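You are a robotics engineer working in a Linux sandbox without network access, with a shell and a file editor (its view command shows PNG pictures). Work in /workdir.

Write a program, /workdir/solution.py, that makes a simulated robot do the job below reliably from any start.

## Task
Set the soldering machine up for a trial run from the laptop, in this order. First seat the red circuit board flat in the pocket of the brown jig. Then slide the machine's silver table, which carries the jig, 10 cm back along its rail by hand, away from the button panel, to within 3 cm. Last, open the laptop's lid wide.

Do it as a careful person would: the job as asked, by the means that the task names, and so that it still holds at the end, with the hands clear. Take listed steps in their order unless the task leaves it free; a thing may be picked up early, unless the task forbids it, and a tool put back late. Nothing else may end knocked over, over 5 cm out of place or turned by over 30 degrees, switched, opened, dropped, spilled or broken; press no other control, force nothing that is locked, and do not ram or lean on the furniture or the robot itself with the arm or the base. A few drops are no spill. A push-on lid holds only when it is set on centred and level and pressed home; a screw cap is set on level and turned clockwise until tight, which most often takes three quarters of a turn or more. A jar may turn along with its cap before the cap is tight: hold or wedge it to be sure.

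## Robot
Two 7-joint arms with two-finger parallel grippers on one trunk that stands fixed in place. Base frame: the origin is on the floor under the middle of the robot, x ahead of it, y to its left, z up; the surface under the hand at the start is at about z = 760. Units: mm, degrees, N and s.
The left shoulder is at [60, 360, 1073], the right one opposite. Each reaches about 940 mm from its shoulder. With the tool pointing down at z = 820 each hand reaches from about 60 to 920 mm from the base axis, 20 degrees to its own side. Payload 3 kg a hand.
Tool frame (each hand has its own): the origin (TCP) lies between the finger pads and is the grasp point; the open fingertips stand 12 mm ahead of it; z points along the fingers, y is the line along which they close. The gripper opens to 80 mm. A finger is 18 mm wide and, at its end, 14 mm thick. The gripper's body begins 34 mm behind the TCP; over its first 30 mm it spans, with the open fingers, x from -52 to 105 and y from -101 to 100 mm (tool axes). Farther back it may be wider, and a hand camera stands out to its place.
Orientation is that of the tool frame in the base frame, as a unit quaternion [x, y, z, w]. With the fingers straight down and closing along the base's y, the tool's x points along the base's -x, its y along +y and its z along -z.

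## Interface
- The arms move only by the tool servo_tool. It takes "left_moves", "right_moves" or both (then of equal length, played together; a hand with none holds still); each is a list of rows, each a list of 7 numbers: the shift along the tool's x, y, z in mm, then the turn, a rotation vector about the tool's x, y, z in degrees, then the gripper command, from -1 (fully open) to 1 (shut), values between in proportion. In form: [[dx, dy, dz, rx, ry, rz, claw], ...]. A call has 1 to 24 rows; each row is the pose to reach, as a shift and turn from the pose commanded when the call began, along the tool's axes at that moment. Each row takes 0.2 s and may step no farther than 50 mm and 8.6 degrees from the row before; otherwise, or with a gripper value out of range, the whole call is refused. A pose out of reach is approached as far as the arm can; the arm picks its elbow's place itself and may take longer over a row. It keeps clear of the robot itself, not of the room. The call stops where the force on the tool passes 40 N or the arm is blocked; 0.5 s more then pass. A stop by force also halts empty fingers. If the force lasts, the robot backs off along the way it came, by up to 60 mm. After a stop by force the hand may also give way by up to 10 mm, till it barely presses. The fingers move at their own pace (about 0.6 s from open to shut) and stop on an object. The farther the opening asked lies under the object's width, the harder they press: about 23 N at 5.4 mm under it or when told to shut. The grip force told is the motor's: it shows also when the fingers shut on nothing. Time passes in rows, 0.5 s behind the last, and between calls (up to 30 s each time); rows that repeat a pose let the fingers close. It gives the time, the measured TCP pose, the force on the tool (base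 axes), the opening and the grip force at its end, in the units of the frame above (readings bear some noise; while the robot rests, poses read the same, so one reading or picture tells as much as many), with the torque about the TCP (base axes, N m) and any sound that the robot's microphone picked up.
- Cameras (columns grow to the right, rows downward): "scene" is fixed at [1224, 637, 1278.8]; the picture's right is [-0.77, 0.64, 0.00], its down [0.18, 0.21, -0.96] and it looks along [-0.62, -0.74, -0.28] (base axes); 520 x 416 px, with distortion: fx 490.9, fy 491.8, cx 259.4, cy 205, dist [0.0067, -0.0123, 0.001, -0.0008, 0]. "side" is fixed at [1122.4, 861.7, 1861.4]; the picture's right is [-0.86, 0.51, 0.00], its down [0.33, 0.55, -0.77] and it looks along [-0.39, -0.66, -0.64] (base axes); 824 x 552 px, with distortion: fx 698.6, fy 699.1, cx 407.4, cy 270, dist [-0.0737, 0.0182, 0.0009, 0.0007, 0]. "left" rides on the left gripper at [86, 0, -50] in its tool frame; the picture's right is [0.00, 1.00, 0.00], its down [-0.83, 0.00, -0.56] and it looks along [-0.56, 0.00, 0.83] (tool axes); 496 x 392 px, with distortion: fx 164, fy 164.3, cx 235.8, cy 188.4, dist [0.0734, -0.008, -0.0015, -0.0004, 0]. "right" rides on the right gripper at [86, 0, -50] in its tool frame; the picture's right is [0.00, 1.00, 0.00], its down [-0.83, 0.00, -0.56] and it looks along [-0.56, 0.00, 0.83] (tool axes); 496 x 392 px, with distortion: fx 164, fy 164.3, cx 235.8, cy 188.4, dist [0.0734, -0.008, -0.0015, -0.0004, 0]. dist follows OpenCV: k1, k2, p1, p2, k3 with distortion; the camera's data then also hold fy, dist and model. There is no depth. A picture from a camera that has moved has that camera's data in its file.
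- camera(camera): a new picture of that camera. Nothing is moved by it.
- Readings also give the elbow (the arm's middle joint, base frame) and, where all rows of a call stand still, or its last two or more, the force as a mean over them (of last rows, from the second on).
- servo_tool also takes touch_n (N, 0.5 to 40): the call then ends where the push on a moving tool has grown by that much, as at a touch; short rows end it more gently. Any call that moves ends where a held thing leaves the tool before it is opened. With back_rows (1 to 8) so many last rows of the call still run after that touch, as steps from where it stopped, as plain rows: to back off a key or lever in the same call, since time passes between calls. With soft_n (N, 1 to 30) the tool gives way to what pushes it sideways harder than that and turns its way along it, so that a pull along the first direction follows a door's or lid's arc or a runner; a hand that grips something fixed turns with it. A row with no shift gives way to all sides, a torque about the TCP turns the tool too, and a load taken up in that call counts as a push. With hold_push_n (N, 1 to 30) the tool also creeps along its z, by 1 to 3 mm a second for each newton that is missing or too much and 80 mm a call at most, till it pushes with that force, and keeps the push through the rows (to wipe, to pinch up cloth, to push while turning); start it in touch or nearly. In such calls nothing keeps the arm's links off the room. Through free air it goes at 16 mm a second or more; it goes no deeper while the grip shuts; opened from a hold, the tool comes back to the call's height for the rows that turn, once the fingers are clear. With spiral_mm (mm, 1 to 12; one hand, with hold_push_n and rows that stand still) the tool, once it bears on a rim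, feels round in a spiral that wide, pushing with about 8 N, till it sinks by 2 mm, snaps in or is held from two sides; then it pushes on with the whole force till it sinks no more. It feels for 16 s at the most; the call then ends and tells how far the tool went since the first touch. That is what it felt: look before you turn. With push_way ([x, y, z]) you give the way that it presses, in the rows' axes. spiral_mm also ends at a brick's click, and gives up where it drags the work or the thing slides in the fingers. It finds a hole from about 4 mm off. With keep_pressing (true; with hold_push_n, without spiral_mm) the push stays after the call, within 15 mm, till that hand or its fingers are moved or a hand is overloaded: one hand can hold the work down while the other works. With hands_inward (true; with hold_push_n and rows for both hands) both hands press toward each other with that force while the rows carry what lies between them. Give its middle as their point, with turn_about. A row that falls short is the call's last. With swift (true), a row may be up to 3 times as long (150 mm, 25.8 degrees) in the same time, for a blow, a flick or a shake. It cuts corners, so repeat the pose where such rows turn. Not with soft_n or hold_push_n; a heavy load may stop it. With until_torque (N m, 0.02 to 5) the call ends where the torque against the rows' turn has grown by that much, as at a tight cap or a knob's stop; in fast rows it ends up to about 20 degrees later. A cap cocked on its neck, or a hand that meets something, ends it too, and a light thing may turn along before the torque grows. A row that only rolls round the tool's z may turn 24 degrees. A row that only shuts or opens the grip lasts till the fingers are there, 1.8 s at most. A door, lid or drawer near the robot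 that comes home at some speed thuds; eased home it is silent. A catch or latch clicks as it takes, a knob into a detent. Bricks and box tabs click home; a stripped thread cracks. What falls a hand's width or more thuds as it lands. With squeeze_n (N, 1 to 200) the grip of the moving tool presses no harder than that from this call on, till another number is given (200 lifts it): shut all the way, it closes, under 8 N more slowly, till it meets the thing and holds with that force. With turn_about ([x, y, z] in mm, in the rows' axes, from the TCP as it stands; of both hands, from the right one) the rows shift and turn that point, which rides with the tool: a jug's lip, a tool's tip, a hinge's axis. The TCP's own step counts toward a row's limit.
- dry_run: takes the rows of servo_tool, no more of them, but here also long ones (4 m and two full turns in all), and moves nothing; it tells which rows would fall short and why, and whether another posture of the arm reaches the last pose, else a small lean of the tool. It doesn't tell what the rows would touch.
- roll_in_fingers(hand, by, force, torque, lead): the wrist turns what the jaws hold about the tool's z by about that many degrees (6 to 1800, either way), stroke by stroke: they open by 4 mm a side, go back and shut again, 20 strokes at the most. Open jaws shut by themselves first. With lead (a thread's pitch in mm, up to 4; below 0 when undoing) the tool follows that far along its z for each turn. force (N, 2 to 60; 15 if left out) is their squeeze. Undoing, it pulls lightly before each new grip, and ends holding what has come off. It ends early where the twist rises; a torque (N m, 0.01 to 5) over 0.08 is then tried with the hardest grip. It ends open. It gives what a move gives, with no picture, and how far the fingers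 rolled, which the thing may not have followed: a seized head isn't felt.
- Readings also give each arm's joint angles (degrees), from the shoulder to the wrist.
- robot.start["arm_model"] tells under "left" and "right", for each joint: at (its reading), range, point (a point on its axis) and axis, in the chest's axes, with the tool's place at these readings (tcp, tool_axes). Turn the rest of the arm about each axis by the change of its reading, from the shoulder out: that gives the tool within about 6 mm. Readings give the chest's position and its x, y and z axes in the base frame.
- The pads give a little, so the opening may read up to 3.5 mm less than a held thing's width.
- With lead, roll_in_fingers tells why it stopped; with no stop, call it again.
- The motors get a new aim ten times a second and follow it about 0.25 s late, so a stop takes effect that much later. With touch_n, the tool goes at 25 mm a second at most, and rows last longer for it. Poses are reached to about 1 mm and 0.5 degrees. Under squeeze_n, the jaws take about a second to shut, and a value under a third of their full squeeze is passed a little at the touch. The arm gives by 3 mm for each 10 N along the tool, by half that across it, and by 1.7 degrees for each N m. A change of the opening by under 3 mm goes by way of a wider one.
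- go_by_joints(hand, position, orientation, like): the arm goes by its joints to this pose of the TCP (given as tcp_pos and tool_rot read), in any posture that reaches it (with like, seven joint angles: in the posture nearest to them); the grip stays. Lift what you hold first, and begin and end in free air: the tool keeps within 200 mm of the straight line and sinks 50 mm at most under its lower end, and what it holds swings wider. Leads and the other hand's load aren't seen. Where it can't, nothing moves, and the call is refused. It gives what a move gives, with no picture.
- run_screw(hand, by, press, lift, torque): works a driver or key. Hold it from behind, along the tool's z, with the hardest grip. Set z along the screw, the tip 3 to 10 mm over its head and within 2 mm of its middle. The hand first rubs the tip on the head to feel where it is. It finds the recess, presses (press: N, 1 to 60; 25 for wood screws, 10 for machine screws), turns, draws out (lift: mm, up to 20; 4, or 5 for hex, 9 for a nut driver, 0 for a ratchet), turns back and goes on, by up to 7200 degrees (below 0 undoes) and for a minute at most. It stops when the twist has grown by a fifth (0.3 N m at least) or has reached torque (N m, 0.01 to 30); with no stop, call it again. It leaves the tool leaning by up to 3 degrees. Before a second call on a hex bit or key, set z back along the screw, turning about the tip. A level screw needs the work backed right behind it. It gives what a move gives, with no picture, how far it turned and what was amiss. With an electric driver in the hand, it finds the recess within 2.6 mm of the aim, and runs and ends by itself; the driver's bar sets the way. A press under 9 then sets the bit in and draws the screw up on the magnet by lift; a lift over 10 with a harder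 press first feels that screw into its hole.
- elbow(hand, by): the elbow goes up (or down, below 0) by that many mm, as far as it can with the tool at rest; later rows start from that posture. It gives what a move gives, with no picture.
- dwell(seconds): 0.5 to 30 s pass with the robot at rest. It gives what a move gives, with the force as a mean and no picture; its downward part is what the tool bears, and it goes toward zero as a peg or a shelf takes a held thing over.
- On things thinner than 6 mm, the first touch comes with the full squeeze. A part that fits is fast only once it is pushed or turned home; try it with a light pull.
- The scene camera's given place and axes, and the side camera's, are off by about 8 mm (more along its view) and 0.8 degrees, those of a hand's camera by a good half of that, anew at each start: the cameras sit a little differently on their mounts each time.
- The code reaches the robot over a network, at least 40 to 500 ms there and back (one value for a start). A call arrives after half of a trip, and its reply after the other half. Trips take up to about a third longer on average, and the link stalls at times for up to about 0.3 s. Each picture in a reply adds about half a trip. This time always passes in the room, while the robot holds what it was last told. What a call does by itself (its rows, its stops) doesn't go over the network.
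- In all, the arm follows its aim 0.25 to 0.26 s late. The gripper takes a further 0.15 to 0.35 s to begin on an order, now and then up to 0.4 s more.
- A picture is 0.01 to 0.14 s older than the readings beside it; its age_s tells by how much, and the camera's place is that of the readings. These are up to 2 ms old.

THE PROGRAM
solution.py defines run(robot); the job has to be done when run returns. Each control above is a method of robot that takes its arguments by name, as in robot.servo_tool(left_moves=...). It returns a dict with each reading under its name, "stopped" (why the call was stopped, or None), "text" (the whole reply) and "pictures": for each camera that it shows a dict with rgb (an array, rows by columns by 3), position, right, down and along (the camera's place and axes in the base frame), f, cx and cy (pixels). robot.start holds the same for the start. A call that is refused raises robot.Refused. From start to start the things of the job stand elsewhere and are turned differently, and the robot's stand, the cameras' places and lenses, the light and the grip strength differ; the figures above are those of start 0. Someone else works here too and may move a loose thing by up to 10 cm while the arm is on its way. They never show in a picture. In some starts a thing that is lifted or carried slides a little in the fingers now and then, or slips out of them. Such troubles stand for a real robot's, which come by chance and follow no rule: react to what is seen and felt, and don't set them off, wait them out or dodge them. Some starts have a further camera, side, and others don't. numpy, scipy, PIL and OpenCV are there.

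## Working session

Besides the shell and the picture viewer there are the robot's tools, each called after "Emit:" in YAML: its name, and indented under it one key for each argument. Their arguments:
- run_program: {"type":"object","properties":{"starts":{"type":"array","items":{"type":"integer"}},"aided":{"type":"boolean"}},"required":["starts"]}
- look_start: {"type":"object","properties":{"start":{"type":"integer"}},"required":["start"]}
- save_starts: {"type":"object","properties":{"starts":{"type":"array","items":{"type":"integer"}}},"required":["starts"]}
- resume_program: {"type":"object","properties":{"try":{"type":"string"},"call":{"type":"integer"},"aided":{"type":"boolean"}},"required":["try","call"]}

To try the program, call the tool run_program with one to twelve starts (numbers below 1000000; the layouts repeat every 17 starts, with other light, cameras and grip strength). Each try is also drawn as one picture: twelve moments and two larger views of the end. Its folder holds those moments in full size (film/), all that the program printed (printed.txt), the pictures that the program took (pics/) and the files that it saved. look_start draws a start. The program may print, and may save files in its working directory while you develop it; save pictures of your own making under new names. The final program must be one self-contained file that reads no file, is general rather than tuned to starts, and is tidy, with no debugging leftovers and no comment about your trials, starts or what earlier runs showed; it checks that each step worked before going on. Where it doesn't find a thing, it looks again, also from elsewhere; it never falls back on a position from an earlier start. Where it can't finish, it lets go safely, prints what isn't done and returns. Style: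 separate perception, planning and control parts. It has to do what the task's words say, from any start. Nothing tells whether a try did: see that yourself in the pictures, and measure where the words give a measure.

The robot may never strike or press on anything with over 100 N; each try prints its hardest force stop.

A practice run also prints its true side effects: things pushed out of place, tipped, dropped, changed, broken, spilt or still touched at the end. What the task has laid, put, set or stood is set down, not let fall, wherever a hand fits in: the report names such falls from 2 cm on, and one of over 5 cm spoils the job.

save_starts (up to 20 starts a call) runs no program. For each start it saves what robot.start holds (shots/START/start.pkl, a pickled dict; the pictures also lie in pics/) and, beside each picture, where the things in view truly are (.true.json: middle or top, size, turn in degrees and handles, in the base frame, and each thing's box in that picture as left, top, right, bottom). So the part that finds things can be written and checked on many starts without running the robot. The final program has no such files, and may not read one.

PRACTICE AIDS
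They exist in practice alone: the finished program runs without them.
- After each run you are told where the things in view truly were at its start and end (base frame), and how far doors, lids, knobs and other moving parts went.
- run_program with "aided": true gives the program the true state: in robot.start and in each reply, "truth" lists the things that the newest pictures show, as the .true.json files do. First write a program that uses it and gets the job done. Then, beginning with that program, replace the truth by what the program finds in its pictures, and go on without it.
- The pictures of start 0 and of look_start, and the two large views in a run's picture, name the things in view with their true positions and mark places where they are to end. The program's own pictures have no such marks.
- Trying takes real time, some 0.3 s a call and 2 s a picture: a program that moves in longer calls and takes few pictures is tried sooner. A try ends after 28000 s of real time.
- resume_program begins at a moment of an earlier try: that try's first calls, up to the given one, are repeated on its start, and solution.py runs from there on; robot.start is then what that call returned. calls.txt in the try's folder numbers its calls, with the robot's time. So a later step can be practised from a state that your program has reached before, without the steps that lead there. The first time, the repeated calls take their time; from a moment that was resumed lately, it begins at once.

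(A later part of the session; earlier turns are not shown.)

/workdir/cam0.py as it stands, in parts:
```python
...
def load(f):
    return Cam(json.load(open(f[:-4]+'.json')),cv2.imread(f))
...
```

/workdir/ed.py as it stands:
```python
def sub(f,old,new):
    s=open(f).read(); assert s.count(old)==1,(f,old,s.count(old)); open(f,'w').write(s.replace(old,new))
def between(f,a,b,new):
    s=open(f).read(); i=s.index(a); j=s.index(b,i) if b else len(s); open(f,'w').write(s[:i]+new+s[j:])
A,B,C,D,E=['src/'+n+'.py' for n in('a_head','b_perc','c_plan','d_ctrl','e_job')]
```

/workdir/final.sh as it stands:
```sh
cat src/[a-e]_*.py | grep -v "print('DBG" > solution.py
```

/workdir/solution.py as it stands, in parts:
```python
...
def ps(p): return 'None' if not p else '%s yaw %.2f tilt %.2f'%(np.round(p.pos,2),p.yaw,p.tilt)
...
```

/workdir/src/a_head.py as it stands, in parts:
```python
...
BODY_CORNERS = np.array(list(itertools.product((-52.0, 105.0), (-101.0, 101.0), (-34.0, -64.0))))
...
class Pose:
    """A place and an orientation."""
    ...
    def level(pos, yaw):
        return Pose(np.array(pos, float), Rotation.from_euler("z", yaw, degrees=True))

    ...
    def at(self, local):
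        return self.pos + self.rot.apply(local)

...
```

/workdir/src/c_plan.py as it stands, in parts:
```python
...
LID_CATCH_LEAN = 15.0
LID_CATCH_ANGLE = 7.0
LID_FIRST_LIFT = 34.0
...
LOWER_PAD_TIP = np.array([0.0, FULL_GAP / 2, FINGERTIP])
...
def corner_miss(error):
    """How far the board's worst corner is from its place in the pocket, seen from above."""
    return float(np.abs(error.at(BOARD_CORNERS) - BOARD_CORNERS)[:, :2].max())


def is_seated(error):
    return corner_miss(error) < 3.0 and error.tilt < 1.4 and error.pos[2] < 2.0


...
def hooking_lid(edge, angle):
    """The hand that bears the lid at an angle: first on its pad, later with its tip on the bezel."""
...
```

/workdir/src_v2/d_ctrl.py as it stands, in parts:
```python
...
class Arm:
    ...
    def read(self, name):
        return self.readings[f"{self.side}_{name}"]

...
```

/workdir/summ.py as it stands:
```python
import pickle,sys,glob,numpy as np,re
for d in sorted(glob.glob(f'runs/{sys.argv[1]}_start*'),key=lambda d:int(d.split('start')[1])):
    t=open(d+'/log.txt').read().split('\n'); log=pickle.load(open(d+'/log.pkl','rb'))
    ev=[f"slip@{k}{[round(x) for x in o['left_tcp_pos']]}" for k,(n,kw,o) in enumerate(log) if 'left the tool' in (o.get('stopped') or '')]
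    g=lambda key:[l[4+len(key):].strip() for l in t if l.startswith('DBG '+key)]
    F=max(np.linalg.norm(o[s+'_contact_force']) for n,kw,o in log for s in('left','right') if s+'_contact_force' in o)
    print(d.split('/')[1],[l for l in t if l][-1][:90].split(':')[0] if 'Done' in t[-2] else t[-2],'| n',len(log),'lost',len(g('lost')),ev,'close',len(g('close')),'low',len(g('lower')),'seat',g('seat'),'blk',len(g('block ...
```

Emit:
run_program:
  starts: [120,121,122,123,124,125,126,127,128]
  aided: true

```text
start 120: the program ran to its end; ended at 144 s after 92 calls; force stops 0; side effects: none; picture: runs/019_start120/film.png
truly, at the start (base frame, mm): circuit board middle [371.0, 11.0, 766.0], turned -168.0 degrees; jig pocket top [780.0, 170.0, 960.0], turned -90.0 degrees; sliding table middle [853.0, 150.0, 929.0], slid to -0.0 (shut 0.0, open 380.0); laptop lid middle [802.0, -365.0, 791.0], turned to -0.0 degrees (shut 0.0, open 135.0); board jig middle [780.0, 170.0, 956.0], turned -90.0 degrees; red emergency stop middle [681.0, -102.0, 822.0], slid to 0.0 (shut 0.0, open 6.0); blue in button middle [695.0, 137.0, 844.0], slid to -0.0 (shut 0.0, open 3.0); green cycle button middle [695.0, 112.0, 844.0], slid to -0.0 (shut 0.0, open 3.0); rubber stamp middle [515.0, -400.0, 794.0], turned -85.0 degrees; job card middle [530.0, -260.0, 761.0], turned -93.0 degrees; table power switch middle [695.0, -73.0, 816.0], turned to 12.0 degrees (shut -12.0, open 12.0); soldering station switch middle [689.0, 513.0, 964.0], turned to -12.0 degrees (shut -12.0, open 12.0); usb lead middle [730.0, -176.0, 768.0]; white out button middle [695.0, 137.0, 812.0], slid to -0.0 (shut 0.0, open 3.0)
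truly, at the end (base frame, mm): circuit board middle [881.0, 169.0, 966.0], turned -90.0 degrees; jig pocket top [880.0, 170.0, 960.0], turned -90.0 degrees; sliding table middle [954.0, 150.0, 929.0], slid to 100.3 (shut 0.0, open 380.0); laptop lid middle [964.0, -424.0, 872.0], turned to 128.2 degrees (shut 0.0, open 135.0); tester lid middle [360.0, -560.0, 843.0], turned to -0.0 degrees (shut 0.0, open 105.0); circuit board middle [489.0, 418.0, 769.0], turned -90.0 degrees; pen middle [550.0, 270.0, 765.0], turned -8.0 degrees; rubber stamp middle [515.0, -400.0, 794.0], turned -85.0 degrees; ink pad middle [535.0, -505.0, 766.0], turned -88.0 degrees; circuit board middle [489.0, 510.0, 769.0], turned -92.0 degrees; blue in button middle [695.0, 137.0, 844.0], slid to -0.0 (shut 0.0, open 3.0); circuit board middle [484.0, 142.0, 769.0], turned -91.0 degrees; black board tray middle [489.0, 510.0, 766.0], turned -90.0 degrees; green cycle button middle [695.0, 112.0, 844.0], slid to -0.0 (shut 0.0, open 3.0); board tester middle [365.0, -600.0, 803.0], turned -90.0 degrees; white out button middle [695.0, 137.0, 812.0], slid to -0.0 (shut 0.0, open 3.0)
truly, parts that move: sliding table slides from 0 (shut) to 380 (open) mm: -0 at the start, -0 to 100.3 on the way, 100.3 at the end; laptop lid turns from 0 (shut) to 135 (open) degrees: -0 at the start, -0 to 128.2 on the way, 128.2 at the end; red emergency stop slides from 0 (shut) to 6 (open) mm: 0 at the start, 0 to 0 on the way, 0 at the end; blue in button slides from 0 (shut) to 3 (open) mm: -0 at the start, -0 to -0 on the way, -0 at the end; green cycle button slides from 0 (shut) to 3 (open) mm: -0 at the start, -0 to -0 on the way, -0 at the end; table power switch turns from -12 (shut) to 12 (open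) degrees: 12 at the start, 12 to 12 on the way, 12 at the end; soldering station switch turns from -12 (shut) to 12 (open) degrees: -12 at the start, -12 to -12 on the way, -12 at the end; white out button slides from 0 (shut) to 3 (open) mm: -0 at the start, -0 to -0 on the way, -0 at the end

start 121: the program ran to its end; ended at 156 s after 92 calls; force stops 0; side effects: none; picture: runs/019_start121/film.png
truly, at the start (base frame, mm): circuit board middle [294.0, 24.0, 766.0], turned 165.0 degrees; jig pocket top [780.0, 170.0, 960.0], turned -90.0 degrees; sliding table middle [853.0, 150.0, 929.0], slid to -0.0 (shut 0.0, open 380.0); laptop lid middle [802.0, -365.0, 791.0], turned to -0.0 degrees (shut 0.0, open 135.0); board jig middle [780.0, 170.0, 956.0], turned -90.0 degrees; green cycle button middle [694.0, 112.0, 844.0], slid to -0.0 (shut 0.0, open 3.0); blue in button middle [694.0, 137.0, 844.0], slid to -0.0 (shut 0.0, open 3.0); circuit board middle [535.0, 93.0, 769.0], turned -91.0 degrees
truly, at the end (base frame, mm): circuit board middle [880.0, 173.0, 966.0], turned 91.0 degrees; jig pocket top [881.0, 173.0, 960.0], turned -89.0 degrees; sliding table middle [954.0, 150.0, 929.0], slid to 100.5 (shut 0.0, open 380.0); laptop lid middle [963.0, -424.0, 873.0], turned to 127.5 degrees (shut 0.0, open 135.0); circuit board middle [540.0, 369.0, 769.0], turned -90.0 degrees; tester lid middle [361.0, -560.0, 843.0], turned to -0.0 degrees (shut 0.0, open 105.0); pen middle [550.0, 270.0, 765.0], turned -8.0 degrees; rubber stamp middle [515.0, -400.0, 794.0], turned -85.0 degrees; black board tray middle [540.0, 461.0, 766.0], turned -90.0 degrees; ink pad middle [535.0, -505.0, 766.0], turned -88.0 degrees; blue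 in button middle [694.0, 137.0, 844.0], slid to -0.0 (shut 0.0, open 3.0); green cycle button middle [694.0, 112.0, 844.0], slid to -0.0 (shut 0.0, open 3.0); board tester middle [365.0, -600.0, 803.0], turned -90.0 degrees; white out button middle [694.0, 137.0, 812.0], slid to -0.0 (shut 0.0, open 3.0)
truly, parts that move: sliding table slides from 0 (shut) to 380 (open) mm: -0 at the start, -0 to 100.5 on the way, 100.5 at the end; laptop lid turns from 0 (shut) to 135 (open) degrees: -0 at the start, -0 to 127.5 on the way, 127.5 at the end; green cycle button slides from 0 (shut) to 3 (open) mm: -0 at the start, -0 to -0 on the way, -0 at the end; blue in button slides from 0 (shut) to 3 (open) mm: -0 at the start, -0 to -0 on the way, -0 at the end; tester lid turns from 0 (shut) to 105 (open) degrees: -0 at the start, -0 to -0 on the way, -0 at the end; soldering station switch turns from -12 (shut) to 12 (open) degrees: -12 at the start, -12 to -12 on the way, -12 at the end; white out button slides from 0 (shut) to 3 (open) mm: -0 at the start, -0 to -0 on the way, -0 at the end; yellow reset button slides from 0 (shut) to 3 (open) mm: -0 at the start, -0 to -0 on the way, -0 at the end

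start 122: the program ran to its end; ended at 250 s after 156 calls; force stops 0; side effects: none; picture: runs/019_start122/film.png
truly, at the start (base frame, mm): circuit board middle [385.0, 29.0, 766.0], turned -140.0 degrees; jig pocket top [780.0, 320.0, 960.0], turned -90.0 degrees; sliding table middle [854.0, 300.0, 929.0], slid to -0.0 (shut 0.0, open 380.0); laptop lid middle [802.0, -215.0, 791.0], turned to -0.0 degrees (shut 0.0, open 135.0); board jig middle [780.0, 320.0, 956.0], turned -90.0 degrees; green cycle button middle [695.0, 262.0, 844.0], slid to -0.0 (shut 0.0, open 3.0); blue in button middle [695.0, 287.0, 844.0], slid to -0.0 (shut 0.0, open 3.0)
truly, at the end (base frame, mm): circuit board middle [880.0, 320.0, 966.0], turned -90.0 degrees; jig pocket top [880.0, 320.0, 960.0], turned -90.0 degrees; sliding table middle [953.0, 300.0, 929.0], slid to 99.7 (shut 0.0, open 380.0); laptop lid middle [963.0, -274.0, 873.0], turned to 127.5 degrees (shut 0.0, open 135.0); circuit board middle [535.0, 341.0, 769.0], turned -91.0 degrees; tester lid middle [360.0, -410.0, 843.0], turned to -0.0 degrees (shut 0.0, open 105.0); blue board tray middle [535.0, 249.0, 766.0], turned -90.0 degrees; test button middle [343.0, -506.0, 813.0], slid to -0.0 (shut 0.0, open 3.0); charger lead middle [583.0, -557.0, 767.0]; board tester middle [365.0, -450.0, 803.0], turned -90.0 degrees; board tester plug middle [723.0, -655.0, 830.0], turned -90.0 degrees; ink pad middle [535.0, -355.0, 766.0], turned -88.0 degrees; board tester cord middle [591.0, -596.0, 767.0]; board jig middle [880.0, 320.0, 956.0], turned -90.0 degrees
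truly, parts that move: sliding table slides from 0 (shut) to 380 (open) mm: -0 at the start, -0 to 99.7 on the way, 99.7 at the end; laptop lid turns from 0 (shut) to 135 (open) degrees: -0 at the start, -0 to 127.5 on the way, 127.5 at the end; green cycle button slides from 0 (shut) to 3 (open) mm: -0 at the start, -0 to -0 on the way, -0 at the end; blue in button slides from 0 (shut) to 3 (open) mm: -0 at the start, -0 to -0 on the way, -0 at the end; tester lid turns from 0 (shut) to 105 (open) degrees: -0 at the start, -0 to -0 on the way, -0 at the end; test button slides from 0 (shut) to 3 (open) mm: -0 at the start, -0 to -0 on the way, -0 at the end; yellow reset button slides from 0 (shut) to 3 (open) mm: -0 at the start, -0 to -0 on the way, -0 at the end; white out button slides from 0 (shut) to 3 (open) mm: -0 at the start, -0 to -0 on the way, -0 at the end

start 123: the program ran to its end; ended at 196 s after 107 calls; force stops 0; side effects: none; picture: runs/019_start123/film.png
truly, at the start (base frame, mm): circuit board middle [420.0, -52.0, 766.0], turned 176.0 degrees; jig pocket top [780.0, 320.0, 960.0], turned -90.0 degrees; sliding table middle [854.0, 300.0, 929.0], slid to -0.0 (shut 0.0, open 380.0); laptop lid middle [802.0, -215.0, 791.0], turned to -0.0 degrees (shut 0.0, open 135.0); board jig middle [780.0, 320.0, 956.0], turned -90.0 degrees; green cycle button middle [695.0, 262.0, 844.0], slid to -0.0 (shut 0.0, open 3.0); blue in button middle [695.0, 287.0, 844.0], slid to -0.0 (shut 0.0, open 3.0); yellow reset button middle [695.0, 261.0, 812.0], slid to -0.0 (shut 0.0, open 3.0); white out button middle [695.0, 287.0, 812.0], slid to -0.0 (shut 0.0, open 3.0); rubber stamp middle [515.0, -250.0, 794.0], turned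 -85.0 degrees; table power switch middle [695.0, 77.0, 816.0], turned to 12.0 degrees (shut -12.0, open 12.0); red emergency stop middle [681.0, 48.0, 822.0], slid to 0.0 (shut 0.0, open 6.0); circuit board middle [535.0, 228.0, 769.0], turned -91.0 degrees; ink pad middle [535.0, -355.0, 766.0], turned -88.0 degrees; laptop middle [804.0, -215.0, 772.0], turned -110.0 degrees; blue board tray middle [535.0, 136.0, 766.0], turned -90.0 degrees
truly, at the end (base frame, mm): circuit board middle [880.0, 319.0, 966.0], turned 90.0 degrees; jig pocket top [880.0, 319.0, 960.0], turned -90.0 degrees; sliding table middle [953.0, 300.0, 929.0], slid to 99.9 (shut 0.0, open 380.0); laptop lid middle [961.0, -273.0, 874.0], turned to 126.4 degrees (shut 0.0, open 135.0); tester lid middle [360.0, -410.0, 843.0], turned to -0.0 degrees (shut 0.0, open 105.0); circuit board middle [535.0, 228.0, 769.0], turned -91.0 degrees; test button middle [343.0, -506.0, 813.0], slid to -0.0 (shut 0.0, open 3.0); charger lead middle [583.0, -557.0, 767.0]; board tester middle [365.0, -450.0, 803.0], turned -90.0 degrees; board tester plug middle [723.0, -655.0, 830.0], turned -90.0 degrees; ink pad middle [535.0, -355.0, 766.0], turned -88.0 degrees; board tester cord middle [591.0, -596.0, 767.0]; blue board tray middle [535.0, 136.0, 766.0], turned -90.0 degrees; board jig middle [880.0, 319.0, 956.0], turned -90.0 degrees
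truly, parts that move: sliding table slides from 0 (shut) to 380 (open) mm: -0 at the start, -0 to 99.9 on the way, 99.9 at the end; laptop lid turns from 0 (shut) to 135 (open) degrees: -0 at the start, -0 to 126.4 on the way, 126.4 at the end; green cycle button slides from 0 (shut) to 3 (open) mm: -0 at the start, -0 to -0 on the way, -0 at the end; blue in button slides from 0 (shut) to 3 (open) mm: -0 at the start, -0 to -0 on the way, -0 at the end; yellow reset button slides from 0 (shut) to 3 (open) mm: -0 at the start, -0 to -0 on the way, -0 at the end; white out button slides from 0 (shut) to 3 (open) mm: -0 at the start, -0 to -0 on the way, -0 at the end; table power switch turns from -12 (shut) to 12 (open) degrees: 12 at the start, 12 to 12 on the way, 12 at the end; red emergency stop slides from 0 (shut) to 6 (open) mm: 0 at the start, 0 to 0 on the way, 0 at the end

start 124: the program ran to its end; ended at 231 s after 110 calls; force stops 0; side effects: none; picture: runs/019_start124/film.png
truly, at the start (base frame, mm): circuit board middle [291.0, -223.0, 766.0], turned -162.0 degrees; jig pocket top [780.0, 170.0, 960.0], turned -90.0 degrees; sliding table middle [853.0, 150.0, 929.0], slid to -0.0 (shut 0.0, open 380.0); laptop lid middle [802.0, -365.0, 791.0], turned to -0.0 degrees (shut 0.0, open 135.0); board jig middle [780.0, 170.0, 956.0], turned -90.0 degrees; blue in button middle [694.0, 137.0, 844.0], slid to -0.0 (shut 0.0, open 3.0)
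truly, at the end (base frame, mm): circuit board middle [881.0, 171.0, 966.0], turned -90.0 degrees; jig pocket top [881.0, 170.0, 960.0], turned -90.0 degrees; sliding table middle [954.0, 150.0, 929.0], slid to 100.9 (shut 0.0, open 380.0); laptop lid middle [963.0, -424.0, 872.0], turned to 127.8 degrees (shut 0.0, open 135.0); circuit board middle [540.0, 353.0, 769.0], turned -90.0 degrees; tester lid middle [361.0, -560.0, 843.0], turned to -0.0 degrees (shut 0.0, open 105.0); pen middle [550.0, 270.0, 765.0], turned -8.0 degrees; circuit board middle [540.0, 445.0, 769.0], turned -92.0 degrees; rubber stamp middle [515.0, -400.0, 794.0], turned -85.0 degrees; black board tray middle [540.0, 445.0, 766.0], turned -90.0 degrees; ink pad middle [535.0, -505.0, 766.0], turned -88.0 degrees; blue in button middle [694.0, 137.0, 844.0], slid to -0.0 (shut 0.0, open 3.0); green cycle button middle [694.0, 112.0, 844.0], slid to -0.0 (shut 0.0, open 3.0); circuit board middle [540.0, 537.0, 769.0], turned -88.0 degrees; board tester middle [365.0, -600.0, 803.0], turned -90.0 degrees; white out button middle [694.0, 137.0, 812.0], slid to -0.0 (shut 0.0, open 3.0)
truly, parts that move: sliding table slides from 0 (shut) to 380 (open) mm: -0 at the start, -0 to 100.9 on the way, 100.9 at the end; laptop lid turns from 0 (shut) to 135 (open) degrees: -0 at the start, -0 to 127.8 on the way, 127.8 at the end; blue in button slides from 0 (shut) to 3 (open) mm: -0 at the start, -0 to -0 on the way, -0 at the end; tester lid turns from 0 (shut) to 105 (open) degrees: -0 at the start, -0 to -0 on the way, -0 at the end; soldering station switch turns from -12 (shut) to 12 (open) degrees: -12 at the start, -12 to -12 on the way, -12 at the end; white out button slides from 0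 (shut) to 3 (open) mm: -0 at the start, -0 to -0 on the way, -0 at the end; plus key slides from 0 (shut) to 2 (open) mm: -0 at the start, -0 to -0 on the way, -0 at the end; table power switch turns from -12 (shut) to 12 (open) degrees: 12 at the start, 12 to 12 on the way, 12 at the end

start 125: the program ran to its end; ended at 163 s after 90 calls; force stops 0; side effects: none; picture: runs/019_start125/film.png
truly, at the start (base frame, mm): circuit board middle [446.0, -65.0, 766.0], turned -102.0 degrees; jig pocket top [780.0, 220.0, 960.0], turned -90.0 degrees; sliding table middle [853.0, 200.0, 929.0], slid to -0.0 (shut 0.0, open 380.0); laptop lid middle [802.0, -315.0, 791.0], turned to -0.0 degrees (shut 0.0, open 135.0); board jig middle [780.0, 220.0, 956.0], turned -90.0 degrees; circuit board middle [535.0, 243.0, 769.0], turned -91.0 degrees; blue board tray middle [535.0, 151.0, 766.0], turned -90.0 degrees
truly, at the end (base frame, mm): circuit board middle [880.0, 220.0, 966.0], turned -90.0 degrees; jig pocket top [880.0, 220.0, 960.0], turned -90.0 degrees; sliding table middle [953.0, 200.0, 929.0], slid to 99.6 (shut 0.0, open 380.0); laptop lid middle [963.0, -374.0, 872.0], turned to 127.9 degrees (shut 0.0, open 135.0); tester lid middle [361.0, -510.0, 843.0], turned to -0.0 degrees (shut 0.0, open 105.0); pen middle [550.0, 320.0, 765.0], turned -8.0 degrees; circuit board middle [535.0, 243.0, 769.0], turned -91.0 degrees; blue in button middle [694.0, 187.0, 844.0], slid to -0.0 (shut 0.0, open 3.0); green cycle button middle [694.0, 162.0, 844.0], slid to -0.0 (shut 0.0, open 3.0); ink pad middle [535.0, -455.0, 766.0], turned -88.0 degrees; rubber stamp middle [515.0, -350.0, 794.0], turned -85.0 degrees; white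 out button middle [694.0, 187.0, 812.0], slid to -0.0 (shut 0.0, open 3.0); circuit board middle [540.0, 519.0, 769.0], turned -90.0 degrees; blue board tray middle [535.0, 151.0, 766.0], turned -90.0 degrees; board tester middle [365.0, -550.0, 803.0], turned -90.0 degrees; yellow reset button middle [694.0, 161.0, 812.0], slid to -0.0 (shut 0.0, open 3.0)
truly, parts that move: sliding table slides from 0 (shut) to 380 (open) mm: -0 at the start, -0 to 99.6 on the way, 99.6 at the end; laptop lid turns from 0 (shut) to 135 (open) degrees: -0 at the start, -0 to 127.9 on the way, 127.9 at the end; tester lid turns from 0 (shut) to 105 (open) degrees: -0 at the start, -0 to -0 on the way, -0 at the end; test button slides from 0 (shut) to 3 (open) mm: -0 at the start, -0 to -0 on the way, -0 at the end; soldering station switch turns from -12 (shut) to 12 (open) degrees: -12 at the start, -12 to -12 on the way, -12 at the end; blue in button slides from 0 (shut) to 3 (open) mm: -0 at the start, -0 to -0 on the way, -0 at the end; green cycle button slides from 0 (shut) to 3 (open) mm: -0 at the start, -0 to -0 on the way, -0 at the end; white out button slides from 0 (shut) to 3 (open) mm: -0 at the start, -0 to -0 on the way, -0 at the end

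start 126: the program ran to its end; ended at 175 s after 98 calls; force stops 0; side effects: none; picture: runs/019_start126/film.png
truly, at the start (base frame, mm): circuit board middle [273.0, 86.0, 766.0], turned -102.0 degrees; jig pocket top [780.0, 170.0, 960.0], turned -90.0 degrees; sliding table middle [853.0, 150.0, 929.0], slid to -0.0 (shut 0.0, open 380.0); laptop lid middle [802.0, -365.0, 791.0], turned to -0.0 degrees (shut 0.0, open 135.0); board jig middle [780.0, 170.0, 956.0], turned -90.0 degrees; blue in button middle [695.0, 137.0, 844.0], slid to -0.0 (shut 0.0, open 3.0); rubber stamp middle [515.0, -400.0, 794.0], turned -85.0 degrees; green cycle button middle [695.0, 112.0, 844.0], slid to -0.0 (shut 0.0, open 3.0); job card middle [530.0, -260.0, 761.0], turned -93.0 degrees; red emergency stop middle [681.0, -102.0, 822.0], slid to 0.0 (shut 0.0, open 6.0)
truly, at the end (base frame, mm): circuit board middle [880.0, 170.0, 966.0], turned -90.0 degrees; jig pocket top [880.0, 170.0, 960.0], turned -90.0 degrees; sliding table middle [954.0, 150.0, 929.0], slid to 100.5 (shut 0.0, open 380.0); laptop lid middle [962.0, -424.0, 873.0], turned to 127.3 degrees (shut 0.0, open 135.0); tester lid middle [360.0, -560.0, 843.0], turned to -0.0 degrees (shut 0.0, open 105.0); circuit board middle [429.0, 418.0, 769.0], turned -90.0 degrees; pen middle [550.0, 270.0, 765.0], turned -8.0 degrees; rubber stamp middle [515.0, -400.0, 794.0], turned -85.0 degrees; ink pad middle [535.0, -505.0, 766.0], turned -88.0 degrees; blue in button middle [695.0, 137.0, 844.0], slid to -0.0 (shut 0.0, open 3.0); circuit board middle [429.0, 510.0, 769.0], turned -92.0 degrees; circuit board middle [424.0, 142.0, 769.0], turned -91.0 degrees; black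 board tray middle [429.0, 510.0, 766.0], turned -90.0 degrees; green cycle button middle [695.0, 112.0, 844.0], slid to -0.0 (shut 0.0, open 3.0); white out button middle [695.0, 137.0, 812.0], slid to -0.0 (shut 0.0, open 3.0); board tester middle [365.0, -600.0, 803.0], turned -90.0 degrees
truly, parts that move: sliding table slides from 0 (shut) to 380 (open) mm: -0 at the start, -0 to 100.5 on the way, 100.5 at the end; laptop lid turns from 0 (shut) to 135 (open) degrees: -0 at the start, -0 to 127.3 on the way, 127.3 at the end; blue in button slides from 0 (shut) to 3 (open) mm: -0 at the start, -0 to -0 on the way, -0 at the end; green cycle button slides from 0 (shut) to 3 (open) mm: -0 at the start, -0 to -0 on the way, -0 at the end; red emergency stop slides from 0 (shut) to 6 (open) mm: 0 at the start, 0 to 0 on the way, 0 at the end; tester lid turns from 0 (shut) to 105 (open) degrees: -0 at the start, -0 to -0 on the way, -0 at the end; soldering station switch turns from -12 (shut) to 12 (open) degrees: -12 at the start, -12 to -12 on the way, -12 at the end; plus key slides from 0 (shut) to 2 (open) mm: -0 at the start, -0 to -0 on the way, -0 at the end

start 127: the program ran to its end; ended at 173 s after 87 calls; force stops 0; side effects: none; picture: runs/019_start127/film.png
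truly, at the start (base frame, mm): circuit board middle [263.0, 71.0, 766.0], turned 147.0 degrees; jig pocket top [780.0, 220.0, 960.0], turned -90.0 degrees; sliding table middle [854.0, 200.0, 929.0], slid to -0.0 (shut 0.0, open 380.0); laptop lid middle [802.0, -315.0, 791.0], turned to -0.0 degrees (shut 0.0, open 135.0); board jig middle [780.0, 220.0, 956.0], turned -90.0 degrees; blue in button middle [695.0, 187.0, 844.0], slid to -0.0 (shut 0.0, open 3.0); green cycle button middle [695.0, 162.0, 844.0], slid to -0.0 (shut 0.0, open 3.0); white out button middle [695.0, 187.0, 812.0], slid to -0.0 (shut 0.0, open 3.0); yellow reset button middle [695.0, 161.0, 812.0], slid to -0.0 (shut 0.0, open 3.0); circuit board middle [479.0, 192.0, 769.0], turned -91.0 degrees; red emergency stop middle [681.0, -52.0, 822.0], slid to 0.0 (shut 0.0, open 6.0)
truly, at the end (base frame, mm): circuit board middle [879.0, 220.0, 966.0], turned 90.0 degrees; jig pocket top [880.0, 219.0, 960.0], turned -90.0 degrees; sliding table middle [953.0, 200.0, 929.0], slid to 99.4 (shut 0.0, open 380.0); laptop lid middle [962.0, -374.0, 873.0], turned to 127.3 degrees (shut 0.0, open 135.0); tester lid middle [360.0, -510.0, 843.0], turned to -0.0 degrees (shut 0.0, open 105.0); pen middle [550.0, 320.0, 765.0], turned -8.0 degrees; blue in button middle [695.0, 187.0, 844.0], slid to -0.0 (shut 0.0, open 3.0); circuit board middle [484.0, 468.0, 769.0], turned -90.0 degrees; circuit board middle [479.0, 192.0, 769.0], turned -91.0 degrees; green cycle button middle [695.0, 162.0, 844.0], slid to -0.0 (shut 0.0, open 3.0); ink pad middle [535.0, -455.0, 766.0], turned -88.0 degrees; rubber stamp middle [515.0, -350.0, 794.0], turned -85.0 degrees; white out button middle [695.0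, 187.0, 812.0], slid to -0.0 (shut 0.0, open 3.0); board tester middle [365.0, -550.0, 803.0], turned -90.0 degrees; yellow reset button middle [695.0, 161.0, 812.0], slid to -0.0 (shut 0.0, open 3.0); test button middle [343.0, -606.0, 813.0], slid to -0.0 (shut 0.0, open 3.0)
truly, parts that move: sliding table slides from 0 (shut) to 380 (open) mm: -0 at the start, -0 to 99.4 on the way, 99.4 at the end; laptop lid turns from 0 (shut) to 135 (open) degrees: -0 at the start, -0 to 127.3 on the way, 127.3 at the end; blue in button slides from 0 (shut) to 3 (open) mm: -0 at the start, -0 to -0 on the way, -0 at the end; green cycle button slides from 0 (shut) to 3 (open) mm: -0 at the start, -0 to -0 on the way, -0 at the end; white out button slides from 0 (shut) to 3 (open) mm: -0 at the start, -0 to -0 on the way, -0 at the end; yellow reset button slides from 0 (shut) to 3 (open) mm: -0 at the start, -0 to -0 on the way, -0 at the end; red emergency stop slides from 0 (shut) to 6 (open) mm: 0 at the start, 0 to 0 on the way, 0 at the end; tester lid turns from 0 (shut) to 105 (open) degrees: -0 at the start, -0 to -0 on the way, -0 at the end

start 128: the program ran to its end; ended at 144 s after 82 calls; force stops 0; side effects: none; picture: runs/019_start128/film.png
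truly, at the start (base frame, mm): circuit board middle [299.0, 75.0, 766.0], turned -73.0 degrees; jig pocket top [780.0, 320.0, 960.0], turned -90.0 degrees; sliding table middle [854.0, 300.0, 929.0], slid to -0.0 (shut 0.0, open 380.0); laptop lid middle [802.0, -215.0, 791.0], turned to -0.0 degrees (shut 0.0, open 135.0); board jig middle [780.0, 320.0, 956.0], turned -90.0 degrees; blue in button middle [695.0, 287.0, 844.0], slid to -0.0 (shut 0.0, open 3.0); green cycle button middle [695.0, 262.0, 844.0], slid to -0.0 (shut 0.0, open 3.0); white out button middle [695.0, 287.0, 812.0], slid to -0.0 (shut 0.0, open 3.0); yellow reset button middle [695.0, 261.0, 812.0], slid to -0.0 (shut 0.0, open 3.0); soldering station switch middle [689.0, 663.0, 964.0], turned to -12.0 degrees (shut -12.0, open 12.0); pen middle [550.0, 420.0, 765.0], turned -8.0 degrees; circuit board middle [429.0, 292.0, 769.0], turned -91.0 degrees
truly, at the end (base frame, mm): circuit board middle [880.0, 320.0, 966.0], turned -90.0 degrees; jig pocket top [880.0, 320.0, 960.0], turned -90.0 degrees; sliding table middle [954.0, 300.0, 929.0], slid to 100.0 (shut 0.0, open 380.0); laptop lid middle [962.0, -274.0, 873.0], turned to 127.2 degrees (shut 0.0, open 135.0); circuit board middle [429.0, 292.0, 769.0], turned -91.0 degrees; tester lid middle [360.0, -410.0, 843.0], turned to -0.0 degrees (shut 0.0, open 105.0); pen middle [550.0, 420.0, 765.0], turned -8.0 degrees; blue board tray middle [429.0, 200.0, 766.0], turned -90.0 degrees; test button middle [343.0, -506.0, 813.0], slid to -0.0 (shut 0.0, open 3.0); charger lead middle [583.0, -557.0, 767.0]; board tester plug middle [723.0, -655.0, 830.0], turned -90.0 degrees; board tester middle [365.0, -450.0, 803.0], turned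 -90.0 degrees; board tester cord middle [591.0, -596.0, 767.0]; ink pad middle [535.0, -355.0, 766.0], turned -88.0 degrees; board jig middle [880.0, 320.0, 956.0], turned -90.0 degrees
truly, parts that move: sliding table slides from 0 (shut) to 380 (open) mm: -0 at the start, -0 to 100 on the way, 100 at the end; laptop lid turns from 0 (shut) to 135 (open) degrees: -0 at the start, -0 to 127.2 on the way, 127.2 at the end; blue in button slides from 0 (shut) to 3 (open) mm: -0 at the start, -0 to -0 on the way, -0 at the end; green cycle button slides from 0 (shut) to 3 (open) mm: -0 at the start, -0 to -0 on the way, -0 at the end; white out button slides from 0 (shut) to 3 (open) mm: -0 at the start, -0 to -0 on the way, -0 at the end; yellow reset button slides from 0 (shut) to 3 (open) mm: -0 at the start, -0 to -0 on the way, -0 at the end; soldering station switch turns from -12 (shut) to 12 (open) degrees: -12 at the start, -12 to -12 on the way, -12 at the end; tester lid turns from 0 (shut) to 105 (open) degrees: -0 at the start, -0 to -0 on the way, -0 at the end
```

```bash
cd /workdir && python summ.py 019 | cut -c1-420
```

```text
019_start120 Done | n 91 lost 0 [] close 2 low 7 seat ['[-0.54 -0.69  0.26] yaw -0.13 tilt 0.50', '[-1.72 -0.96  0.76] yaw -0.00 tilt 0.72'] blk 0 ang ['130'] F 22
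019_start121 Done | n 91 lost 0 [] close 2 low 6 seat ['[-1.49 -0.46  0.46] yaw -0.28 tilt 0.51', '[-2.53 -0.36  1.06] yaw -0.22 tilt 0.46'] blk 0 ang ['133'] F 22
019_start122 Done | n 155 lost 2 ['slip@29[457, 144, 853]', 'slip@47[688, 325, 1018]'] close 8 low 6 seat ['None', '[-0.66 -0.27  0.02] yaw 0.17 tilt 0.33', '[-1.04 -0.32  0.37] yaw 0.12 tilt 0.54'] blk 0 ang ['127'] F 23
019_start123 Done | n 106 lost 0 [] close 2 low 5 seat ['[-0.36  0.27 -0.19] yaw 0.17 tilt 0.09', '[-0.73  0.14  0.22] yaw 0.10 tilt 0.47'] blk 1 ang ['129'] F 23
019_start124 Done | n 109 lost 1 ['slip@27[290, -222, 806]'] close 5 low 5 seat ['[-1.06  0.35  0.14] yaw 0.37 tilt 0.38', '[-1.54  0.31  0.43] yaw 0.43 tilt 0.75'] blk 0 ang ['129'] F 23
019_start125 Done | n 89 lost 0 [] close 2 low 6 seat ['[-0.37  0.12  0.25] yaw 0.05 tilt 0.41', '[-1.17 -0.01  0.95] yaw 0.08 tilt 0.70'] blk 0 ang ['132'] F 22
019_start126 Done | n 97 lost 0 [] close 3 low 8 seat ['[-1.2   0.28 -0.05] yaw -0.28 tilt 0.42', '[-2.15  0.08  0.48] yaw -0.37 tilt 0.75'] blk 0 ang ['131'] F 22
019_start127 Done | n 86 lost 0 [] close 2 low 4 seat ['[-1.14  0.66  0.26] yaw 0.30 tilt 0.27', '[-1.95  0.54  0.88] yaw 0.31 tilt 0.53'] blk 0 ang ['130'] F 22
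019_start128 Done | n 81 lost 0 [] close 2 low 2 seat ['[-0.63 -0.14 -0.  ] yaw 0.32 tilt 0.16', '[-1.1  -0.23  0.33] yaw 0.13 tilt 0.31'] blk 0 ang ['127'] F 21
```

```bash
cd /workdir && python - <<'EOF'
import glob,re,numpy as np
R=[]
for f in sorted(glob.glob('runs/0*_start*/log.txt')):
    if f<'runs/010': continue
    t=open(f).read(); way=t.find('DBG way')
    for m in re.finditer(r'DBG seat \[(.*?)\] yaw (\S+) tilt (\S+)',t):
        p=np.array(m[1].split(),float); R.append((f.split('/')[1],0<way<m.start(),*p,float(m[2]),float(m[3])))
for after in (False,True):
    A=np.array([r[2:] for r in R if r[1]==after and r[6]<1.4 and r[4]<2]); print(after,len(A),A.min(0),A.max(0),A.mean(0).round(2),A.std(0).round(2))
for r in R:
    if not(r[6]<1.0 and r[4]<1.2): print(r[0],r[1],np.round(r[2:],2))
EOF
grep -A12 "DBG lid \[" runs/019_start123/log.txt | cut -c1-140
```

```text
False 33 [-1.53 -0.98 -0.19 -0.43  0.08] [0.12 0.9  0.71 0.38 0.67] [-0.58 -0.    0.16 -0.01  0.37] [0.45 0.44 0.21 0.22 0.14]
True 23 [-2.53 -1.11  0.01 -0.37  0.19] [-0.48  0.82  1.36  0.43  0.91] [-1.26 -0.07  0.62  0.02  0.57] [0.56 0.49 0.34 0.2  0.17]
010_start13 False [-0.35  1.15  1.56 -0.12  2.42]
010_start15 False [ 0.22  0.07  1.5  -0.26  2.17]
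010_start2 False [ 0.03  1.12  1.69 -0.04  2.16]
011_start103 False [0.38 0.79 2.3  0.83 2.39]
012_start100 False [-0.02  0.03  2.2  -0.92  2.23]
012_start100 True [-1.53  0.53  1.36  0.12  0.91]
012_start101 False [ 0.05  0.01  2.01 -0.19  2.08]
018_start112 False [ 0.77 -0.87  1.61  0.19  2.09]
DBG lid [ 812.4  -215.61  788.86] yaw -20.80 tilt 0.00
DBG edge [ 677.8  -271.44  796.35] yaw -20.80 tilt 0.00 [-1.63545239  1.10460358 -5.88098534]
DBG blocked [7.6372715  0.87762926 4.73486908]
DBG lid [ 797.04 -209.94  802.51] yaw -20.98 tilt 0.00
DBG edge [ 662.26 -265.35  796.47] yaw -20.98 tilt 0.00 [15.19542809 -0.1885637  -6.48017046]
DBG arc 3.4976141394437006 None [8.1, 65.4, -22.3, 51.4, -35.9, 10.6, -27.6]
DBG   lid (129, np.float32(0.84925276))
DBG angle 129 [ 903.01 -250.58  791.47] yaw -20.98 tilt 0.00
Done: the board is seated, the table is slid back and the laptop is open.
```

```bash
cd /workdir && python - <<'EOF'
import pickle,glob,numpy as np
log=pickle.load(open('runs/019_start123/log.pkl','rb'))
for k,(n,kw,o) in enumerate(log):
    if n=='servo_tool' and 'right_moves' in kw and k>60:
        a=[t['now'] for t in o.get('truth') or [] if t['name']=='laptop lid']
        print(k,len(kw['right_moves']),{x:v for x,v in kw.items() if x in('touch_n','hold_push_n')},o['right_tcp_pos'],o['right_contact_force'],a,(o['stopped'] or '')[:20])
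n=b=0
for f in sorted(glob.glob('runs/0*_start*/log.txt')):
    if f<'runs/008': continue
    t=open(f).read()
    if 'DBG edge' in t: n+=1; b+=t.count('blocked'); 
    if 'blocked' in t: print(f,[l for l in t.split('\n') if 'blocked' in l])
print(n,b)
EOF
```

```text
64 6 {} [619.6, -280.6, 1117.6] [1.1, -0.2, 0.1] [-0.0] 
66 5 {} [712.7, -177.1, 1006.9] [-0.4, -0.1, -1.1] [-0.0] 
68 15 {} [744.2, -295.7, 861.8] [0.6, 0.5, 0.7] [-0.0] 
69 8 {'touch_n': 2.5} [743.9, -295.7, 830.3] [0.9, 0.9, 0.1] [-0.0] 
70 8 {'touch_n': 2.5} [743.8, -295.6, 821.9] [0.0, -0.5, -0.1] [-0.0] stopped in row 5 (ri
71 5 {} [686.8, -274.7, 832.7] [0.0, 0.1, 1.0] [-0.0] 
72 7 {'touch_n': 2.5} [683.3, -274.9, 810.5] [0.0, 0.5, 1.0] [-0.0] 
73 2 {'touch_n': 2.5} [684.4, -273.9, 811.6] [0.2, 0.0, 0.1] [-0.0] 
74 18 {'touch_n': 2.5} [709.9, -282.4, 812.4] [-0.6, -0.6, 0.1] [-0.0] stopped in row 11 (r
75 6 {'hold_push_n': 9.0} [710.4, -282.3, 811.9] [-9.5, 2.9, 2.1] [-0.0] 
76 18 {'hold_push_n': 9.0} [715.0, -284.9, 846.4] [0.4, -0.2, 0.4] [7.3] 
77 3 {} [696.3, -278.2, 846.4] [-0.4, 0.4, 0.0] [7.3] 
78 5 {} [686.0, -274.4, 832.1] [-0.5, -0.2, 0.3] [7.3] 
79 10 {'touch_n': 3.0} [711.1, -282.9, 831.7] [-1.1, 0.6, -0.8] [7.1] stopped in row 10 (r
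80 2 {} [691.9, -275.7, 830.5] [-0.5, 1.0, -0.8] [7.1] 
81 6 {} [692.2, -275.9, 950.3] [-0.6, 0.4, 0.3] [7.1] 
82 11 {} [619.8, -280.5, 1121.3] [-1.0, 0.1, 0.2] [7.1] 
84 5 {} [697.0, -171.5, 1020.8] [0.0, 0.0, 0.3] [7.1] 
86 15 {} [728.8, -290.4, 861.3] [0.6, 0.6, -0.3] [7.1] 
87 8 {'touch_n': 2.5} [728.0, -289.7, 831.5] [-0.2, -0.4, -0.2] [2.7] 
88 9 {'touch_n': 2.5} [727.7, -289.8, 822.1] [-0.5, 0.3, 0.0] [-0.0] stopped in row 6 (ri
89 5 {} [668.9, -267.2, 832.6] [1.4, 0.0, 0.5] [-0.0] 
90 7 {'touch_n': 2.5} [670.1, -267.4, 810.6] [-0.6, -0.3, -0.2] [-0.0] 
91 2 {'touch_n': 2.5} [669.5, -268.6, 810.7] [-0.1, 0.3, 0.3] [-0.0] 
92 18 {'touch_n': 2.5} [709.6, -283.8, 811.8] [-1.3, -0.4, -0.4] [-0.0] stopped in row 17 (r
93 6 {'hold_push_n': 11.0} [710.1, -283.7, 811.6] [-10.5, 3.3, 1.1] [-0.0] 
94 18 {'hold_push_n': 11.0} [712.3, -284.6, 844.1] [-5.7, 3.6, -3.2] [9.0] 
95 4 {} [696.3, -279.4, 846.3] [0.4, 0.0, -0.2] [9.1] 
96 5 {} [687.8, -275.0, 831.8] [-1.0, 0.0, -0.4] [9.1] 
97 10 {'touch_n': 3.0} [710.9, -284.4, 831.8] [0.2, 0.3, 0.6] [9.1] 
98 24 {} [777.2, -311.1, 976.3] [-2.4, 1.0, -1.4] [52.8] 
99 24 {} [909.6, -359.7, 1021.0] [-0.1, -1.0, -0.2] [100.5] 
100 14 {} [977.8, -386.4, 988.7] [-0.2, 0.9, 1.6] [126.3] 
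101 8 {} [872.7, -344.8, 1050.5] [0.5, -0.2, -0.7] [126.4] 
102 11 {} [676.1, -368.2, 950.3] [0.6, 0.8, 0.2] [126.4] 
104 1 {} [676.3, -368.0, 950.5] [0.2, 0.3, 0.2] [126.4] 
105 8 {} [540.1, -478.7, 1181.9] [0.2, -0.4, 0.6] [126.4] 
runs/019_start123/log.txt ['DBG blocked [7.6372715  0.87762926 4.73486908]']
31 1
```

```bash
cd /workdir && python - <<'EOF'
from dev import *
edge=Pose.level((0,0,796.4),0)
for a in (5,6,7):
    p=hooking_lid(edge,a)
    print(a,p.at(LOWER_PAD_TIP).round(1),p.at(LOWER_PAD_TIP+(0,14,0)).round(1),p.at(BODY_CORNERS)[:,2].min().round())
A=[]
for f in sorted(glob.glob('runs/0*_start*/log.pkl')):
    if f<'runs/010' or 'DBG edge' not in open(f[:-3]+'txt').read(): continue
    for n,kw,o in pickle.load(open(f,'rb')):
        if n=='servo_tool' and len(kw.get('right_moves',[]))==18 and 'hold_push_n' in kw:
            A+=[(kw['hold_push_n'],t['now']) for t in o.get('truth') or [] if t['name']=='laptop lid']
print(sorted(A))
EOF
```

```text
5 [  7.    0.  794.9] [ -5.1   0.  787.9] 804.0
6 [  7.3   0.  798.4] [ -4.8   0.  791.4] 808.0
7 [  7.7   0.  802. ] [ -4.5   0.  795. ] 811.0
[(9.0, 7.3), (9.0, 7.4), (9.0, 7.7), (9.0, 7.9), (9.0, 8.0), (9.0, 8.1), (9.0, 8.1), (9.0, 8.2), (9.0, 8.2), (9.0, 8.2), (9.0, 8.5), (9.0, 8.6), (9.0, 8.7), (9.0, 8.7), (9.0, 8.8), (9.0, 8.8), (9.0, 8.8), (9.0, 8.8), (9.0, 8.9), (9.0, 8.9), (9.0, 8.9), (9.0, 8.9), (9.0, 9.1), (11.0, 9.0)]
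```

```bash
cd /workdir && python - <<'EOF'
from ed import *
sub(C,"LID_CATCH_ANGLE = 7.0","LID_CATCH_ANGLE = 5.5")
sub(C,"corner_miss(error) < 3.0 and error.tilt < 1.4 and error.pos[2] < 2.0","corner_miss(error) < 4.0 and error.tilt < 1.5 and error.pos[2] < 2.2")
EOF
grep -n "np.arange(start" src/e_job.py
```

```text
344:    arc = [hooking_lid(edge, angle) for angle in np.arange(start, LID_GOAL + 1, 2.0)]
```

```bash
cd /workdir && sh final.sh && cp solution.py final_v1.py && python -c "import ast;ast.parse(open('solution.py').read())" && grep -c "DBG\|ps(" solution.py; grep -n "DBG\| ps(" solution.py; awk 'length>120' solution.py
```

```text
2
```

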